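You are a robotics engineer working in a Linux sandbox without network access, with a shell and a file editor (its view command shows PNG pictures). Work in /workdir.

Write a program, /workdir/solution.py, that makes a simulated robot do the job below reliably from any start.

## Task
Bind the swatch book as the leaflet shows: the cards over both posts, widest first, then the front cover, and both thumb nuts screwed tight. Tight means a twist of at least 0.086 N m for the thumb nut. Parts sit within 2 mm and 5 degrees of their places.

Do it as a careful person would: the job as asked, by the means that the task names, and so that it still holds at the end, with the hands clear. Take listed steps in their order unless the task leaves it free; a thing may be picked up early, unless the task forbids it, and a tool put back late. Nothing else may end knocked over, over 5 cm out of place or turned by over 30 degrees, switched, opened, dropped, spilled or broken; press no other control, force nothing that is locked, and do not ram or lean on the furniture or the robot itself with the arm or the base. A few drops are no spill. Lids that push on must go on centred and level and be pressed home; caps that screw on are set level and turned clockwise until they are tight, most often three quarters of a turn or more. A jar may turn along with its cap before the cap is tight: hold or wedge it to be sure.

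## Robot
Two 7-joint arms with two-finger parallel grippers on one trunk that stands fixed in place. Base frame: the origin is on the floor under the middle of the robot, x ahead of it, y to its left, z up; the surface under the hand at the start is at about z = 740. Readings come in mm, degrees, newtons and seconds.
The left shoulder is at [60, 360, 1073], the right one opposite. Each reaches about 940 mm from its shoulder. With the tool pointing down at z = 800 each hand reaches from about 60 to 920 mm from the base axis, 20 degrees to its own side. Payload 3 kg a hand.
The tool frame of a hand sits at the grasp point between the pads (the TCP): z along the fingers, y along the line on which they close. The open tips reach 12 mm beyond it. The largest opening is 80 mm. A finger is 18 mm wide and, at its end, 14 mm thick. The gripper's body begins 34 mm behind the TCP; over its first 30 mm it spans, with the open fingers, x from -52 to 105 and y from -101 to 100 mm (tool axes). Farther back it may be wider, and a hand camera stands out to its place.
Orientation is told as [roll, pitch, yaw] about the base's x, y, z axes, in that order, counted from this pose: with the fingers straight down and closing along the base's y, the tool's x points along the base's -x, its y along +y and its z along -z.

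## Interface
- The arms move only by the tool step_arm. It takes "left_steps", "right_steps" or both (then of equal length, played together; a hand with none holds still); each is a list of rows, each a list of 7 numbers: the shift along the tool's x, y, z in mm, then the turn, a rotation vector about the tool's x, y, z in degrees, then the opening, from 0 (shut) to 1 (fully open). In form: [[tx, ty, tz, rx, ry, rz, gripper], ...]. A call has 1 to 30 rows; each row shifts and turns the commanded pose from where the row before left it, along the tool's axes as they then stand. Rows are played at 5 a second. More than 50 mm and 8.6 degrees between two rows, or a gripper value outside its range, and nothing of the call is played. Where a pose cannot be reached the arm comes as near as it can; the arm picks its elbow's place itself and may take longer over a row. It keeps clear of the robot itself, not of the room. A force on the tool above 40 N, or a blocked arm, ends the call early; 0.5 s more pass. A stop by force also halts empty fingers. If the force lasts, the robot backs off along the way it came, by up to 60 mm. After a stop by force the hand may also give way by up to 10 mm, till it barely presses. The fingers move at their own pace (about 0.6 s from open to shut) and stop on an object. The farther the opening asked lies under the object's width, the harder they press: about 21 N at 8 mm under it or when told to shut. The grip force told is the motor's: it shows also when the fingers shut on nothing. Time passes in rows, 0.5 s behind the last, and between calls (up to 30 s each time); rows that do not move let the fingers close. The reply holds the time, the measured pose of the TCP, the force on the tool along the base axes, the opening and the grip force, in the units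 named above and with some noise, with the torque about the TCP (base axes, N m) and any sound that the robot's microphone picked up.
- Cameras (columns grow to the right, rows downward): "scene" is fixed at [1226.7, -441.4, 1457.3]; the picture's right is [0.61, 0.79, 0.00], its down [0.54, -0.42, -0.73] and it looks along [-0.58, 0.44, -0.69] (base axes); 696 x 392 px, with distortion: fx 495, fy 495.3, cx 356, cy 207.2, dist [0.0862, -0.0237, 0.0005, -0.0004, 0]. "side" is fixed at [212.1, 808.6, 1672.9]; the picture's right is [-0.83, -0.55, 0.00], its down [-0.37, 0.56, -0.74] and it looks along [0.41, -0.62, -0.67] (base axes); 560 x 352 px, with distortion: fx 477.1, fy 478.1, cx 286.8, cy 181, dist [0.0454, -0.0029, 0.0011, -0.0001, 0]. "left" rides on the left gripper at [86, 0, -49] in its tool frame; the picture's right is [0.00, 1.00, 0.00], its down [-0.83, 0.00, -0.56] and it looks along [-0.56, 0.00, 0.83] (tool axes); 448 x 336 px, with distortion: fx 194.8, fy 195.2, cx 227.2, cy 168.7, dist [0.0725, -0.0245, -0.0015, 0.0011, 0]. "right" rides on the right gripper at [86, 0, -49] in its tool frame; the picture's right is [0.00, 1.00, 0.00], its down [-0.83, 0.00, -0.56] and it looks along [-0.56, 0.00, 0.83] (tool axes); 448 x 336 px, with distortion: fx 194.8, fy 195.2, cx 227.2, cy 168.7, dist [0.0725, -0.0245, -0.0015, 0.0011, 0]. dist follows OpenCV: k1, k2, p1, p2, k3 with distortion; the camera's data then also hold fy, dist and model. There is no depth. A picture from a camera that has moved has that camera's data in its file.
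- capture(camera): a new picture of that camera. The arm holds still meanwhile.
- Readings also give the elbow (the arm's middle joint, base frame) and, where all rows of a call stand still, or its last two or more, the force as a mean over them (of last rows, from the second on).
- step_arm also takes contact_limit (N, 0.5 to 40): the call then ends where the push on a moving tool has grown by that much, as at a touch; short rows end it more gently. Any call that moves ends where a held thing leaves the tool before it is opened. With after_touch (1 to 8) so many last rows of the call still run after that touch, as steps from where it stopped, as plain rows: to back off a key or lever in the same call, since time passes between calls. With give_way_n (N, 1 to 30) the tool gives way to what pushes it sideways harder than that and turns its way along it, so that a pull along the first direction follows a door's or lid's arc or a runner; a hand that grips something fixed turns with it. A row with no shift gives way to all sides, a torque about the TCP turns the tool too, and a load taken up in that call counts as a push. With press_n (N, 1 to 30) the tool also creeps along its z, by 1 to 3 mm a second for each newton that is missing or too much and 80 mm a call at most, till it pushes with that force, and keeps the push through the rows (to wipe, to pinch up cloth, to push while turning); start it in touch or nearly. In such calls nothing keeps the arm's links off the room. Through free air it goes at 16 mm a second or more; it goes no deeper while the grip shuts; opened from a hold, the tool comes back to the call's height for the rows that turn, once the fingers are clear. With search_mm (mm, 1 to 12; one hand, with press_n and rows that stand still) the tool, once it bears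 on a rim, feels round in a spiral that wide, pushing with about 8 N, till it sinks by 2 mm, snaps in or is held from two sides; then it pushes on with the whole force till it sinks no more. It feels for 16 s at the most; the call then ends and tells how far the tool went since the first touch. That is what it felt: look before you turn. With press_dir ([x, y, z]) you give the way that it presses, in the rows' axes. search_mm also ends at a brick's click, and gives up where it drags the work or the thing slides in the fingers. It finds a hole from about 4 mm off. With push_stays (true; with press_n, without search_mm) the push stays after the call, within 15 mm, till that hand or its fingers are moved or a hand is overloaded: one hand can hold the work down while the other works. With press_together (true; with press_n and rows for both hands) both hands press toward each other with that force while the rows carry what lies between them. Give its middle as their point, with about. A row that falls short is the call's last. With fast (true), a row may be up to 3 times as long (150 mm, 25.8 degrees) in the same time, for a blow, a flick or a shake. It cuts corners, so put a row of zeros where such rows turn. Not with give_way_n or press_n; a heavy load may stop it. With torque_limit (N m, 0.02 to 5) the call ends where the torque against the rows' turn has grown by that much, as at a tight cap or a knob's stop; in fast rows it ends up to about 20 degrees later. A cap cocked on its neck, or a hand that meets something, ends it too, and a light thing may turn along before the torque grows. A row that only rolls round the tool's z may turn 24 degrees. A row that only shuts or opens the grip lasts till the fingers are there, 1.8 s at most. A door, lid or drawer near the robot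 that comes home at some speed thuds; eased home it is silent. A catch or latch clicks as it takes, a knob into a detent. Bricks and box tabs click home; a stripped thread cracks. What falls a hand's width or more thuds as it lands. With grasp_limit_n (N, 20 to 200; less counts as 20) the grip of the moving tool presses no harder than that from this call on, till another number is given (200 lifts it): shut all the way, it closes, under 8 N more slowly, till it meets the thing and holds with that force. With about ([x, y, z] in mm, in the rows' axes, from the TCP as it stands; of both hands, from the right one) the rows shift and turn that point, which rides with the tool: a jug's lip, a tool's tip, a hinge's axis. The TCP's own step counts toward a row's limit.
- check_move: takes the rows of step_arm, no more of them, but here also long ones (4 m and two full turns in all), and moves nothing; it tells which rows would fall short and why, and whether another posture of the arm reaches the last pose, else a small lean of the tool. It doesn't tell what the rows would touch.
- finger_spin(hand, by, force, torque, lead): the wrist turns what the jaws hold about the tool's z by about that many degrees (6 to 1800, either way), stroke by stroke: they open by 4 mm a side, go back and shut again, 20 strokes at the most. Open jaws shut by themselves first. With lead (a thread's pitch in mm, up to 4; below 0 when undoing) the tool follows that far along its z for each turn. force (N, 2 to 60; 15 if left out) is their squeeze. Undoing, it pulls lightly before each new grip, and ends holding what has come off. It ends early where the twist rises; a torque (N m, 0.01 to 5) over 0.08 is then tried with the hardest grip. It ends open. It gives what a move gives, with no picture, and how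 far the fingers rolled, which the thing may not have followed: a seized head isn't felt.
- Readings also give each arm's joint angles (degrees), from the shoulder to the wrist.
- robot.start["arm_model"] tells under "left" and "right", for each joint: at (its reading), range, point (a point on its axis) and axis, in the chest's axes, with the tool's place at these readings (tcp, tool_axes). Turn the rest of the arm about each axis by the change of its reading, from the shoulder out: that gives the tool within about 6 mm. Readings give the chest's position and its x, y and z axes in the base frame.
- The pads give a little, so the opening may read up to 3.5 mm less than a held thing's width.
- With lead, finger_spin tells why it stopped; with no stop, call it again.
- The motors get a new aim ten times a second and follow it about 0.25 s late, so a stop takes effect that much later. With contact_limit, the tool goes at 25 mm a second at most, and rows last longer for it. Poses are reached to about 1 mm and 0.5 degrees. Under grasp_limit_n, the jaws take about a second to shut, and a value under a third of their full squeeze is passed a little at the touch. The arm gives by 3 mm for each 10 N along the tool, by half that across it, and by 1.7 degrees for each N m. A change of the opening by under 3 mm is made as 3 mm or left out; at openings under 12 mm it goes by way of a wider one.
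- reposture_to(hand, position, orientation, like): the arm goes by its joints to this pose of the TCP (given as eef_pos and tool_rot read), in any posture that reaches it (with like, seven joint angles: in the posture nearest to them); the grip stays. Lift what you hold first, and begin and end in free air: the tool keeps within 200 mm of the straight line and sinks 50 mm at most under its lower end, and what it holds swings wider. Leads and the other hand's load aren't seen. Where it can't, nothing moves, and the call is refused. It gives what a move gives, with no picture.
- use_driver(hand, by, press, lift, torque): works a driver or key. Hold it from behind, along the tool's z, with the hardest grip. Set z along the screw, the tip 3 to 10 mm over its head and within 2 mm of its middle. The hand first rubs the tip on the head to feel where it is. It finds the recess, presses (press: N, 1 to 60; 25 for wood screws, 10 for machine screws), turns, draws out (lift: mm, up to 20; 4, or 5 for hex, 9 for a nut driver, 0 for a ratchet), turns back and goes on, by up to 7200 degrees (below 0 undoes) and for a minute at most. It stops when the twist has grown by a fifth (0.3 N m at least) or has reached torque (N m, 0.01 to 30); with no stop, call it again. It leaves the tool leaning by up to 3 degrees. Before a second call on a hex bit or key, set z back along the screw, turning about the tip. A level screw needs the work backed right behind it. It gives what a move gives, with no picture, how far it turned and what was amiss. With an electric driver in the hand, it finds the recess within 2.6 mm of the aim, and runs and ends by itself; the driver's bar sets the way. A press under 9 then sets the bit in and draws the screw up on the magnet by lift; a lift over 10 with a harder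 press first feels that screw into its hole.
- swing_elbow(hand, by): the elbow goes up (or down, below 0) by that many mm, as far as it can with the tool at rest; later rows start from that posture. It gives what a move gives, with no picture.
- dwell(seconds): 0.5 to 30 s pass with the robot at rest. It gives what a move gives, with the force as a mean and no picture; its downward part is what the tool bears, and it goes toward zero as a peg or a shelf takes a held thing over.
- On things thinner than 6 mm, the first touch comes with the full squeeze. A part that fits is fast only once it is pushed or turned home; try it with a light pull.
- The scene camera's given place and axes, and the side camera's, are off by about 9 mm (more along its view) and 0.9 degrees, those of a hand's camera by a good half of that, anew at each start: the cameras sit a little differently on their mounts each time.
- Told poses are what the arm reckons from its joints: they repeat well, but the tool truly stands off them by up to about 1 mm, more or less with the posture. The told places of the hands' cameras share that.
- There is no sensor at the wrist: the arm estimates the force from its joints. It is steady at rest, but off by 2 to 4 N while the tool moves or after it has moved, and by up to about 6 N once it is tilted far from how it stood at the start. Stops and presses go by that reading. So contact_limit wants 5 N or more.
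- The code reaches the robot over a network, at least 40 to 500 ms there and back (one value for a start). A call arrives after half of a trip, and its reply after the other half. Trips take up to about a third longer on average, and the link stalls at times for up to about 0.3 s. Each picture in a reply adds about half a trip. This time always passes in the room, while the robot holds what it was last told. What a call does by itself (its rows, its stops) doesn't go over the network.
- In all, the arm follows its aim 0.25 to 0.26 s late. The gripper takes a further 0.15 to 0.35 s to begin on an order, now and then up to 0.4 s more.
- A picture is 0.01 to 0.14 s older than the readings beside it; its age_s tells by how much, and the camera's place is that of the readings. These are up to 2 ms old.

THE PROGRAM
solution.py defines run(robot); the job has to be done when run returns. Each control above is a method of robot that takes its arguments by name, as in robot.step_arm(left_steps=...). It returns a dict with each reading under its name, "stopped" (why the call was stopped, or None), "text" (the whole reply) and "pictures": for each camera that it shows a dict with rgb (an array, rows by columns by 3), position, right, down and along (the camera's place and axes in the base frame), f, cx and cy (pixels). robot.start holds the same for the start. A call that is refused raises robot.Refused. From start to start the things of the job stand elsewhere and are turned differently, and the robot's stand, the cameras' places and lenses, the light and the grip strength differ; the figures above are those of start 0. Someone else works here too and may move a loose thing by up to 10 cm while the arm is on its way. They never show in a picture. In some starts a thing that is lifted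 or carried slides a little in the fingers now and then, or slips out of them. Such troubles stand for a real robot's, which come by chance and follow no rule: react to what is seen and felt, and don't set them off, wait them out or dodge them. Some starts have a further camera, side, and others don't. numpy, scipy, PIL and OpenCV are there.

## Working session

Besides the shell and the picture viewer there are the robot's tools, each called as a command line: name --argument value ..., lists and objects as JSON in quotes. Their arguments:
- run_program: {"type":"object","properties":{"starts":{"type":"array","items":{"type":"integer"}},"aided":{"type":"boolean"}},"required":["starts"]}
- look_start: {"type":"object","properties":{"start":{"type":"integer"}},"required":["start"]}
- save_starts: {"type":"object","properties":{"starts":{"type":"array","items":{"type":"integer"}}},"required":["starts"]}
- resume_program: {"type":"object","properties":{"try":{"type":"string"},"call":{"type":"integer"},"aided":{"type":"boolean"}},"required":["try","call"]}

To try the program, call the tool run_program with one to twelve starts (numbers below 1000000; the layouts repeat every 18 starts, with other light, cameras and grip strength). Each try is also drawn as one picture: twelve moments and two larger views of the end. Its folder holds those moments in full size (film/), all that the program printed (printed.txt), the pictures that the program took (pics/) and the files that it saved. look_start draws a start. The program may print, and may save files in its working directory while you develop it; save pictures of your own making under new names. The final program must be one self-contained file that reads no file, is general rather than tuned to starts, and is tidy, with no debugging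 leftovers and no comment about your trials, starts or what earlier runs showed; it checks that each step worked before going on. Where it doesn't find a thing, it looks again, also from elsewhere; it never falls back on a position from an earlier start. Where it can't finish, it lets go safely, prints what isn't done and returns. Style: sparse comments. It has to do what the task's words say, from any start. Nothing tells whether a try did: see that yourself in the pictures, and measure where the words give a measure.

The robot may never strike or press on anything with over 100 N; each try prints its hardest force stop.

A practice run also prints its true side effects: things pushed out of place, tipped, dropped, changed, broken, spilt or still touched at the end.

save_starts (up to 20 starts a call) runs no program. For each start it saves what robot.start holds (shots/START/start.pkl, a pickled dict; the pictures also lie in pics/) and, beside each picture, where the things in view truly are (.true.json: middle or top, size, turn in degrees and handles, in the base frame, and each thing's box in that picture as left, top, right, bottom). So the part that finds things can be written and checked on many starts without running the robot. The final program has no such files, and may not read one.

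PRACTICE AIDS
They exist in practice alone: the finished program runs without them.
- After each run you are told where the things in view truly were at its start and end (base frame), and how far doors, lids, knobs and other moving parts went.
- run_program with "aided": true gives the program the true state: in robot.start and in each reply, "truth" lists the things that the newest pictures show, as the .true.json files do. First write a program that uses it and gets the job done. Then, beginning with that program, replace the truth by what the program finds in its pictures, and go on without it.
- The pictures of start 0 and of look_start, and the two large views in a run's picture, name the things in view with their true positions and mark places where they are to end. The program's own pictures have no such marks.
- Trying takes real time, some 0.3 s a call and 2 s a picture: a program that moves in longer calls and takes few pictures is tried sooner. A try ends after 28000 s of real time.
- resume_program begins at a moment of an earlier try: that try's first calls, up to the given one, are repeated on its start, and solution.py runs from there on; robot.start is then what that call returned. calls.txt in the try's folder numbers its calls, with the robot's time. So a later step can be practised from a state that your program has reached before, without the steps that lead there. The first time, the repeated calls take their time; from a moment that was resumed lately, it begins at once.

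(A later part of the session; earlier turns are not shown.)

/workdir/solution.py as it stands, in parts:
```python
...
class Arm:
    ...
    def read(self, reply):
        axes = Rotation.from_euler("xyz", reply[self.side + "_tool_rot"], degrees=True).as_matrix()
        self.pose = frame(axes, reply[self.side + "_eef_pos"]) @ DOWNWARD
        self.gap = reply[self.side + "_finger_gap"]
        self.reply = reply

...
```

run_program --starts '[526,613,615,616,618,619,623,627,629,7024,93005,560011]'

```text
start 526: the program ran to its end; ended at 956 s after 428 calls; force stops 0; side effects: none; picture: runs/046_start526/film.png
truly, at the start (base frame, mm): purple swatch card middle [710.0, -255.0, 755.0], turned 0.0 degrees; orange swatch card middle [615.0, 245.0, 755.0], turned -90.0 degrees; green swatch card middle [805.0, 245.0, 755.0], turned -90.0 degrees; yellow swatch card middle [710.0, -345.0, 755.0], turned 0.0 degrees; red swatch card middle [710.0, -165.0, 755.0], turned 0.0 degrees; front cover middle [710.0, 245.0, 755.0], turned -90.0 degrees; thumb nut middle [625.0, 42.0, 752.0], turned -90.0 degrees; thumb nut middle [638.0, -42.0, 752.0], turned 125.0 degrees; swatch project board middle [710.0, -5.0, 747.0], turned -90.0 degrees; back cover middle [740.0, -5.0, 761.0], turned -90.0 degrees
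truly, at the end (base frame, mm): purple swatch card middle [742.0, -6.0, 751.0], turned -90.0 degrees; orange swatch card middle [745.0, -6.0, 754.0], turned -90.0 degrees; green swatch card middle [747.0, -6.0, 757.0], turned -90.0 degrees; yellow swatch card middle [750.0, -6.0, 760.0], turned -90.0 degrees; red swatch card middle [752.0, -5.0, 763.0], turned -90.0 degrees; front cover middle [755.0, -5.0, 766.0], turned -90.0 degrees; thumb nut middle [760.0, 46.0, 774.0], turned -124.0 degrees; thumb nut middle [759.0, -58.0, 774.0], turned 92.0 degrees
Setback with the front cover: stopped in row 4 (left hand): the held thing left the tool.
The swatch book is bound.

start 613: the program ran to its end; ended at 1111 s after 415 calls; force stops 0; side effects: none; picture: runs/046_start613/film.png
truly, at the start (base frame, mm): purple swatch card middle [760.0, -155.0, 755.0], turned 0.0 degrees; orange swatch card middle [665.0, 345.0, 755.0], turned -90.0 degrees; green swatch card middle [855.0, 345.0, 755.0], turned -90.0 degrees; yellow swatch card middle [760.0, -245.0, 755.0], turned 0.0 degrees; red swatch card middle [760.0, -65.0, 755.0], turned 0.0 degrees; front cover middle [760.0, 345.0, 755.0], turned -90.0 degrees; thumb nut middle [667.0, 128.0, 752.0], turned 95.0 degrees; thumb nut middle [664.0, 49.0, 752.0], turned 69.0 degrees; swatch project board middle [760.0, 95.0, 747.0], turned -90.0 degrees; back cover middle [790.0, 95.0, 761.0], turned -90.0 degrees
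truly, at the end (base frame, mm): purple swatch card middle [793.0, 95.0, 751.0], turned -90.0 degrees; orange swatch card middle [795.0, 95.0, 754.0], turned -90.0 degrees; green swatch card middle [798.0, 95.0, 757.0], turned -90.0 degrees; yellow swatch card middle [800.0, 95.0, 760.0], turned -90.0 degrees; red swatch card middle [803.0, 95.0, 763.0], turned -90.0 degrees; front cover middle [806.0, 95.0, 766.0], turned -90.0 degrees; thumb nut middle [810.0, 147.0, 774.0], turned 65.0 degrees; thumb nut middle [810.0, 43.0, 774.0], turned 35.0 degrees; swatch project board middle [760.0, 95.0, 747.0], turned -90.0 degrees; back cover middle [790.0, 95.0, 761.0], turned -90.0 degrees
The swatch book is bound.

start 615: the program ran to its end; ended at 1023 s after 404 calls; force stops 0; side effects: none; picture: runs/046_start615/film.png
truly, at the start (base frame, mm): purple swatch card middle [710.0, -255.0, 755.0], turned 0.0 degrees; orange swatch card middle [615.0, 245.0, 755.0], turned -90.0 degrees; green swatch card middle [805.0, 245.0, 755.0], turned -90.0 degrees; yellow swatch card middle [710.0, -345.0, 755.0], turned 0.0 degrees; red swatch card middle [710.0, -165.0, 755.0], turned 0.0 degrees; front cover middle [710.0, 245.0, 755.0], turned -90.0 degrees; thumb nut middle [625.0, 42.0, 752.0], turned -90.0 degrees; thumb nut middle [616.0, -31.0, 752.0], turned -131.0 degrees; swatch project board middle [710.0, -5.0, 747.0], turned -90.0 degrees; back cover middle [740.0, -5.0, 761.0], turned -90.0 degrees
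truly, at the end (base frame, mm): purple swatch card middle [743.0, -5.0, 751.0], turned -90.0 degrees; orange swatch card middle [746.0, -6.0, 754.0], turned -90.0 degrees; green swatch card middle [748.0, -5.0, 757.0], turned -90.0 degrees; yellow swatch card middle [750.0, -5.0, 760.0], turned -90.0 degrees; red swatch card middle [753.0, -5.0, 763.0], turned -90.0 degrees; front cover middle [756.0, -5.0, 766.0], turned -90.0 degrees; thumb nut middle [760.0, 46.0, 774.0], turned -125.0 degrees; thumb nut middle [760.0, -58.0, 774.0], turned -170.0 degrees
The swatch book is bound.

start 616: the program ran to its end; ended at 1079 s after 414 calls; force stops 0; side effects: none; picture: runs/046_start616/film.png
truly, at the start (base frame, mm): purple swatch card middle [710.0, -255.0, 755.0], turned 0.0 degrees; orange swatch card middle [615.0, 245.0, 755.0], turned -90.0 degrees; green swatch card middle [805.0, 245.0, 755.0], turned -90.0 degrees; yellow swatch card middle [710.0, -345.0, 755.0], turned 0.0 degrees; red swatch card middle [710.0, -165.0, 755.0], turned 0.0 degrees; front cover middle [710.0, 245.0, 755.0], turned -90.0 degrees; thumb nut middle [625.0, 42.0, 752.0], turned -90.0 degrees; thumb nut middle [638.0, -42.0, 752.0], turned 125.0 degrees; swatch project board middle [710.0, -5.0, 747.0], turned -90.0 degrees; back cover middle [740.0, -5.0, 761.0], turned -90.0 degrees
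truly, at the end (base frame, mm): purple swatch card middle [742.0, -6.0, 751.0], turned -90.0 degrees; orange swatch card middle [745.0, -6.0, 754.0], turned -90.0 degrees; green swatch card middle [748.0, -6.0, 757.0], turned -90.0 degrees; yellow swatch card middle [750.0, -6.0, 760.0], turned -90.0 degrees; red swatch card middle [752.0, -6.0, 763.0], turned -90.0 degrees; front cover middle [755.0, -6.0, 766.0], turned -90.0 degrees; thumb nut middle [760.0, 46.0, 774.0], turned -118.0 degrees; thumb nut middle [759.0, -58.0, 774.0], turned 93.0 degrees
The swatch book is bound.

start 618: the program ran to its end; ended at 885 s after 396 calls; force stops 0; side effects: none; picture: runs/046_start618/film.png
truly, at the start (base frame, mm): purple swatch card middle [710.0, -255.0, 755.0], turned 0.0 degrees; orange swatch card middle [615.0, 245.0, 755.0], turned -90.0 degrees; green swatch card middle [805.0, 245.0, 755.0], turned -90.0 degrees; yellow swatch card middle [710.0, -345.0, 755.0], turned 0.0 degrees; red swatch card middle [710.0, -165.0, 755.0], turned 0.0 degrees; front cover middle [710.0, 245.0, 755.0], turned -90.0 degrees; thumb nut middle [613.0, 26.0, 752.0], turned 146.0 degrees; thumb nut middle [616.0, -71.0, 752.0], turned -117.0 degrees; swatch project board middle [710.0, -5.0, 747.0], turned -90.0 degrees; back cover middle [740.0, -5.0, 761.0], turned -90.0 degrees
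truly, at the end (base frame, mm): purple swatch card middle [743.0, -5.0, 751.0], turned -90.0 degrees; orange swatch card middle [745.0, -5.0, 754.0], turned -90.0 degrees; green swatch card middle [748.0, -5.0, 757.0], turned -90.0 degrees; yellow swatch card middle [750.0, -4.0, 760.0], turned -90.0 degrees; red swatch card middle [752.0, -4.0, 763.0], turned -90.0 degrees; front cover middle [756.0, -4.0, 766.0], turned -90.0 degrees; thumb nut middle [760.0, 47.0, 774.0], turned 120.0 degrees; thumb nut middle [760.0, -57.0, 774.0], turned -142.0 degrees
The swatch book is bound.

start 619: the program ran to its end; ended at 1034 s after 439 calls; force stops 0; side effects: none; picture: runs/046_start619/film.png
truly, at the start (base frame, mm): purple swatch card middle [710.0, -155.0, 755.0], turned 0.0 degrees; orange swatch card middle [615.0, 345.0, 755.0], turned -90.0 degrees; green swatch card middle [805.0, 345.0, 755.0], turned -90.0 degrees; yellow swatch card middle [710.0, -245.0, 755.0], turned 0.0 degrees; red swatch card middle [710.0, -65.0, 755.0], turned 0.0 degrees; front cover middle [710.0, 345.0, 755.0], turned -90.0 degrees; thumb nut middle [625.0, 142.0, 752.0], turned -90.0 degrees; thumb nut middle [608.0, 56.0, 752.0], turned -13.0 degrees; swatch project board middle [710.0, 95.0, 747.0], turned -90.0 degrees; back cover middle [740.0, 95.0, 761.0], turned -90.0 degrees; swatch book leaflet middle [986.0, 78.0, 873.0], turned -88.0 degrees
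truly, at the end (base frame, mm): purple swatch card middle [743.0, 94.0, 751.0], turned -91.0 degrees; orange swatch card middle [745.0, 94.0, 754.0], turned -90.0 degrees; green swatch card middle [748.0, 94.0, 757.0], turned -91.0 degrees; yellow swatch card middle [750.0, 94.0, 760.0], turned -91.0 degrees; red swatch card middle [753.0, 94.0, 763.0], turned -91.0 degrees; front cover middle [756.0, 94.0, 766.0], turned -91.0 degrees; thumb nut middle [760.0, 146.0, 774.0], turned -118.0 degrees; thumb nut middle [760.0, 42.0, 774.0], turned -43.0 degrees; swatch project board middle [710.0, 94.0, 747.0], turned -90.0 degrees; back cover middle [740.0, 94.0, 761.0], turned -90.0 degrees
Setback with the 58 mm card: the card slipped.
Setback with the 38 mm card: stopped in row 4 (left hand): the held thing left the tool.
The swatch book is bound.

start 623: the program ran to its end; ended at 937 s after 412 calls; force stops 0; side effects: none; picture: runs/046_start623/film.png
truly, at the start (base frame, mm): purple swatch card middle [760.0, -255.0, 755.0], turned 0.0 degrees; orange swatch card middle [665.0, 245.0, 755.0], turned -90.0 degrees; green swatch card middle [855.0, 245.0, 755.0], turned -90.0 degrees; yellow swatch card middle [760.0, -345.0, 755.0], turned 0.0 degrees; red swatch card middle [760.0, -165.0, 755.0], turned 0.0 degrees; front cover middle [760.0, 245.0, 755.0], turned -90.0 degrees; thumb nut middle [675.0, 42.0, 752.0], turned -90.0 degrees; thumb nut middle [677.0, -34.0, 752.0], turned -105.0 degrees; swatch project board middle [760.0, -5.0, 747.0], turned -90.0 degrees
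truly, at the end (base frame, mm): purple swatch card middle [792.0, -6.0, 751.0], turned -90.0 degrees; orange swatch card middle [795.0, -6.0, 754.0], turned -90.0 degrees; green swatch card middle [798.0, -6.0, 757.0], turned -90.0 degrees; yellow swatch card middle [800.0, -6.0, 760.0], turned -90.0 degrees; red swatch card middle [803.0, -6.0, 763.0], turned -90.0 degrees; front cover middle [806.0, -6.0, 766.0], turned -91.0 degrees; thumb nut middle [810.0, 46.0, 774.0], turned -120.0 degrees; thumb nut middle [810.0, -58.0, 774.0], turned -140.0 degrees
Setback with the 48 mm card: stopped in row 4 (left hand): the held thing left the tool.
The swatch book is bound.

start 627: the program ran to its end; ended at 979 s after 408 calls; force stops 0; side effects: none; picture: runs/046_start627/film.png
truly, at the start (base frame, mm): purple swatch card middle [760.0, -255.0, 755.0], turned 0.0 degrees; orange swatch card middle [665.0, 245.0, 755.0], turned -90.0 degrees; green swatch card middle [855.0, 245.0, 755.0], turned -90.0 degrees; yellow swatch card middle [760.0, -345.0, 755.0], turned 0.0 degrees; red swatch card middle [760.0, -165.0, 755.0], turned 0.0 degrees; front cover middle [760.0, 245.0, 755.0], turned -90.0 degrees; thumb nut middle [675.0, 42.0, 752.0], turned -90.0 degrees; thumb nut middle [675.0, -52.0, 752.0], turned -90.0 degrees; swatch project board middle [760.0, -5.0, 747.0], turned -90.0 degrees; back cover middle [790.0, -5.0, 761.0], turned -90.0 degrees
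truly, at the end (base frame, mm): purple swatch card middle [793.0, -6.0, 751.0], turned -90.0 degrees; orange swatch card middle [795.0, -6.0, 754.0], turned -90.0 degrees; green swatch card middle [798.0, -6.0, 757.0], turned -90.0 degrees; yellow swatch card middle [800.0, -6.0, 760.0], turned -90.0 degrees; red swatch card middle [803.0, -6.0, 763.0], turned -90.0 degrees; front cover middle [806.0, -6.0, 766.0], turned -90.0 degrees; thumb nut middle [810.0, 46.0, 774.0], turned -118.0 degrees; thumb nut middle [810.0, -58.0, 774.0], turned -115.0 degrees
The swatch book is bound.

start 629: the program ran to its end; ended at 1040 s after 433 calls; force stops 0; side effects: none; picture: runs/046_start629/film.png
truly, at the start (base frame, mm): purple swatch card middle [710.0, -255.0, 755.0], turned 0.0 degrees; orange swatch card middle [615.0, 245.0, 755.0], turned -90.0 degrees; green swatch card middle [805.0, 245.0, 755.0], turned -90.0 degrees; yellow swatch card middle [710.0, -345.0, 755.0], turned 0.0 degrees; red swatch card middle [710.0, -165.0, 755.0], turned 0.0 degrees; front cover middle [710.0, 245.0, 755.0], turned -90.0 degrees; thumb nut middle [632.0, 50.0, 752.0], turned -36.0 degrees; thumb nut middle [641.0, -26.0, 752.0], turned -70.0 degrees; swatch project board middle [710.0, -5.0, 747.0], turned -90.0 degrees; back cover middle [740.0, -5.0, 761.0], turned -90.0 degrees
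truly, at the end (base frame, mm): purple swatch card middle [743.0, -5.0, 751.0], turned -90.0 degrees; orange swatch card middle [745.0, -6.0, 754.0], turned -90.0 degrees; green swatch card middle [747.0, -6.0, 757.0], turned -90.0 degrees; yellow swatch card middle [750.0, -6.0, 760.0], turned -90.0 degrees; red swatch card middle [752.0, -5.0, 763.0], turned -90.0 degrees; front cover middle [755.0, -6.0, 766.0], turned -90.0 degrees; thumb nut middle [760.0, 46.0, 774.0], turned -61.0 degrees; thumb nut middle [759.0, -58.0, 774.0], turned -111.0 degrees
Setback with the second thumb nut: stopped in row 5 (right hand): the held thing left the tool.
The swatch book is bound.

start 7024: the program ran to its end; ended at 942 s after 392 calls; force stops 0; side effects: none; picture: runs/046_start7024/film.png
truly, at the start (base frame, mm): purple swatch card middle [710.0, -255.0, 755.0], turned 0.0 degrees; orange swatch card middle [615.0, 245.0, 755.0], turned -90.0 degrees; green swatch card middle [805.0, 245.0, 755.0], turned -90.0 degrees; yellow swatch card middle [710.0, -345.0, 755.0], turned 0.0 degrees; red swatch card middle [710.0, -165.0, 755.0], turned 0.0 degrees; front cover middle [710.0, 245.0, 755.0], turned -90.0 degrees; thumb nut middle [625.0, 42.0, 752.0], turned -90.0 degrees; thumb nut middle [638.0, -42.0, 752.0], turned 125.0 degrees; swatch project board middle [710.0, -5.0, 747.0], turned -90.0 degrees; back cover middle [740.0, -5.0, 761.0], turned -90.0 degrees
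truly, at the end (base frame, mm): purple swatch card middle [743.0, -6.0, 751.0], turned -91.0 degrees; orange swatch card middle [746.0, -5.0, 754.0], turned -90.0 degrees; green swatch card middle [748.0, -5.0, 757.0], turned -90.0 degrees; yellow swatch card middle [750.0, -5.0, 760.0], turned -90.0 degrees; red swatch card middle [753.0, -5.0, 763.0], turned -90.0 degrees; front cover middle [756.0, -5.0, 766.0], turned -90.0 degrees; thumb nut middle [760.0, 46.0, 774.0], turned -123.0 degrees; thumb nut middle [760.0, -58.0, 774.0], turned 87.0 degrees
The swatch book is bound.

start 93005: the program ran to its end; ended at 976 s after 412 calls; force stops 0; side effects: none; picture: runs/046_start93005/film.png
truly, at the start (base frame, mm): purple swatch card middle [710.0, -255.0, 755.0], turned 0.0 degrees; orange swatch card middle [615.0, 245.0, 755.0], turned -90.0 degrees; green swatch card middle [805.0, 245.0, 755.0], turned -90.0 degrees; yellow swatch card middle [710.0, -345.0, 755.0], turned 0.0 degrees; red swatch card middle [710.0, -165.0, 755.0], turned 0.0 degrees; front cover middle [710.0, 245.0, 755.0], turned -90.0 degrees; thumb nut middle [632.0, 50.0, 752.0], turned -36.0 degrees; thumb nut middle [641.0, -26.0, 752.0], turned -70.0 degrees; swatch project board middle [710.0, -5.0, 747.0], turned -90.0 degrees; back cover middle [740.0, -5.0, 761.0], turned -90.0 degrees
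truly, at the end (base frame, mm): purple swatch card middle [742.0, -5.0, 751.0], turned -91.0 degrees; orange swatch card middle [745.0, -5.0, 754.0], turned -90.0 degrees; green swatch card middle [747.0, -6.0, 757.0], turned -90.0 degrees; yellow swatch card middle [750.0, -6.0, 760.0], turned -90.0 degrees; red swatch card middle [753.0, -5.0, 763.0], turned -90.0 degrees; front cover middle [756.0, -5.0, 766.0], turned -90.0 degrees; thumb nut middle [760.0, 47.0, 774.0], turned -68.0 degrees; thumb nut middle [759.0, -57.0, 774.0], turned -107.0 degrees
Setback with the 43 mm card: stopped in row 5 (right hand): the held thing left the tool.
The swatch book is bound.

start 560011: the program ran to its end; ended at 948 s after 422 calls; force stops 0; side effects: none; picture: runs/046_start560011/film.png
truly, at the start (base frame, mm): purple swatch card middle [710.0, -255.0, 755.0], turned 0.0 degrees; orange swatch card middle [615.0, 245.0, 755.0], turned -90.0 degrees; green swatch card middle [805.0, 245.0, 755.0], turned -90.0 degrees; yellow swatch card middle [710.0, -345.0, 755.0], turned 0.0 degrees; red swatch card middle [710.0, -165.0, 755.0], turned 0.0 degrees; front cover middle [710.0, 245.0, 755.0], turned -90.0 degrees; thumb nut middle [625.0, 42.0, 752.0], turned -90.0 degrees; thumb nut middle [632.0, -29.0, 752.0], turned 131.0 degrees; swatch project board middle [710.0, -5.0, 747.0], turned -90.0 degrees; back cover middle [740.0, -5.0, 761.0], turned -90.0 degrees
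truly, at the end (base frame, mm): purple swatch card middle [743.0, -5.0, 751.0], turned -90.0 degrees; orange swatch card middle [745.0, -5.0, 754.0], turned -90.0 degrees; green swatch card middle [748.0, -5.0, 757.0], turned -90.0 degrees; yellow swatch card middle [751.0, -5.0, 760.0], turned -90.0 degrees; red swatch card middle [753.0, -5.0, 763.0], turned -90.0 degrees; front cover middle [756.0, -5.0, 766.0], turned -90.0 degrees; thumb nut middle [760.0, 46.0, 774.0], turned -131.0 degrees; thumb nut middle [760.0, -58.0, 774.0], turned 88.0 degrees
Setback with the front cover: stopped in row 6 (left hand): the held thing left the tool.
The swatch book is bound.
```

View /workdir/runs/046_start629/film.png

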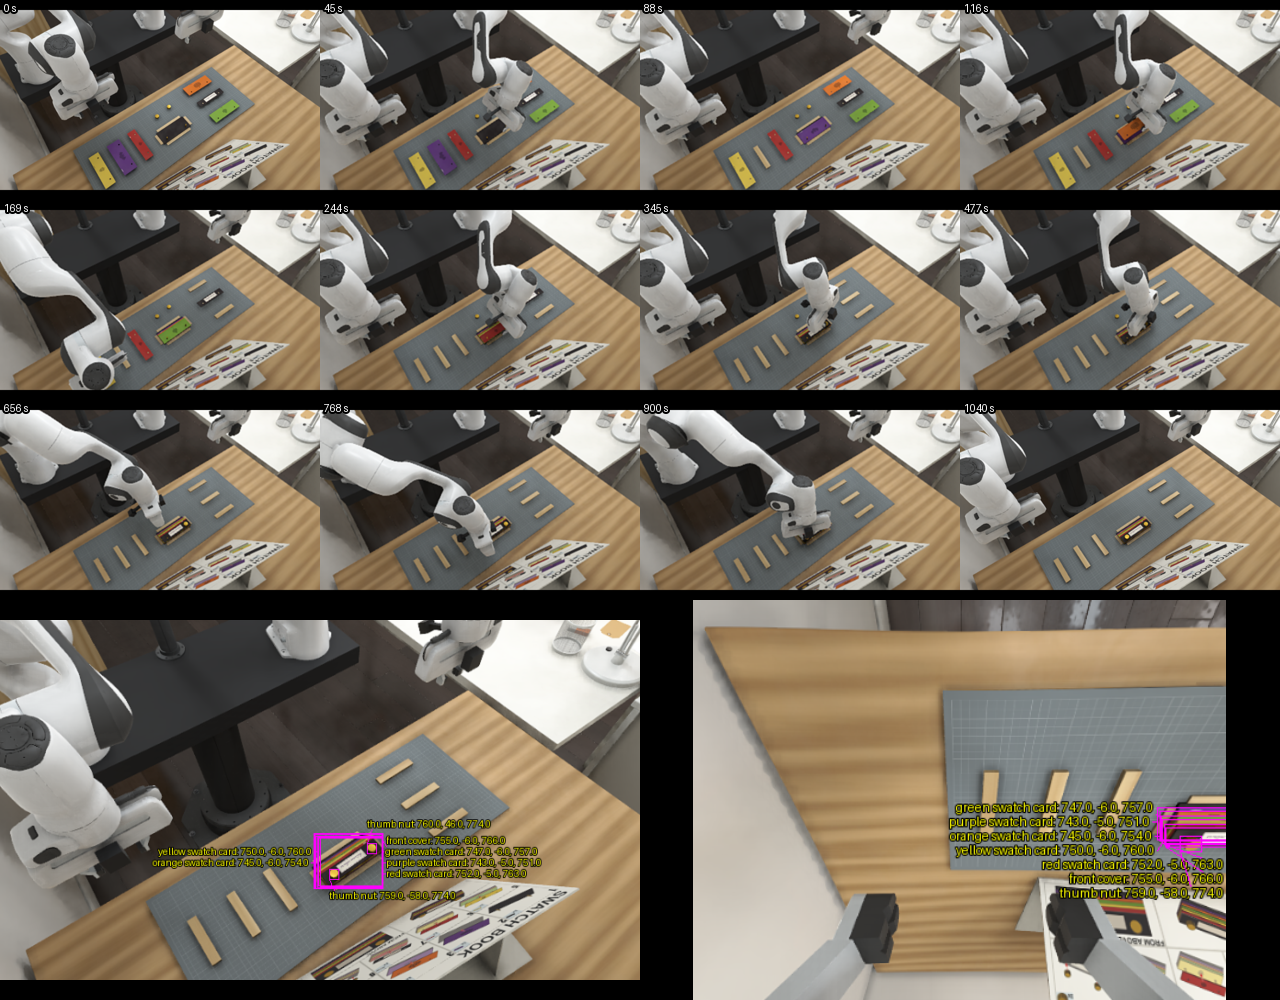

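```bash
cd /workdir; cmp solution.py runs/046_start629/solution.py && echo "same as run 046"; grep -n "open(\|pickle\|log(\|DEV\|truth\|imwrite\|time\.\|^import\|^from\|print(" solution.py; grep -n "#" solution.py | grep -v -- "-----" | sed 's/^\([0-9]*\):.*#/\1 #/'; python3 - <<'E'
import ast,re
s=open('solution.py').read(); t=ast.parse(s)
names=[n.name for n in ast.walk(t) if isinstance(n,(ast.FunctionDef,ast.ClassDef))]
print('unused',[n for n in names if len(re.findall(r'\b'+n+r'\b',s))<2])
E
```

```text
same as run 046
2:import contextlib
3:import functools
4:import itertools
5:from collections import namedtuple
7:import cv2
8:import numpy as np
9:from scipy import ndimage
10:from scipy.optimize import least_squares, linprog
11:from scipy.spatial.transform import Rotation
345:    logs = np.log(np.asarray(colours) + 20)
355:        shading = np.log((colours.mean(-1) + 20) / (colour.mean() + 20))
689:        return trial.share + 0.05 * (trial is fit) - 2 * min(0.1, np.log(open_face(views, trial)[2] + 20).std())
1408:                print(f"Setback with {name}: {trouble}.")
1421:        print(f"Not done: {', '.join(name for name, *_ in steps)}." if steps else "The swatch book is bound.")
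13 # five cards and the front cover; all sizes in mm
18 # radius and height of what shows as brass
19 # how far a nut drops over its post, and its thread
21 # its middle is told from the back cover
23 # N, N m
513 # the cover with its label filled in
613 # the table's given height is surer than the pictures
815 # aside, height, yaw, lean
929 # the gap between two cards can look like a card
1051 # it would fall on its face
1363 # the pads may slide off a corner of the knurl
unused []
```

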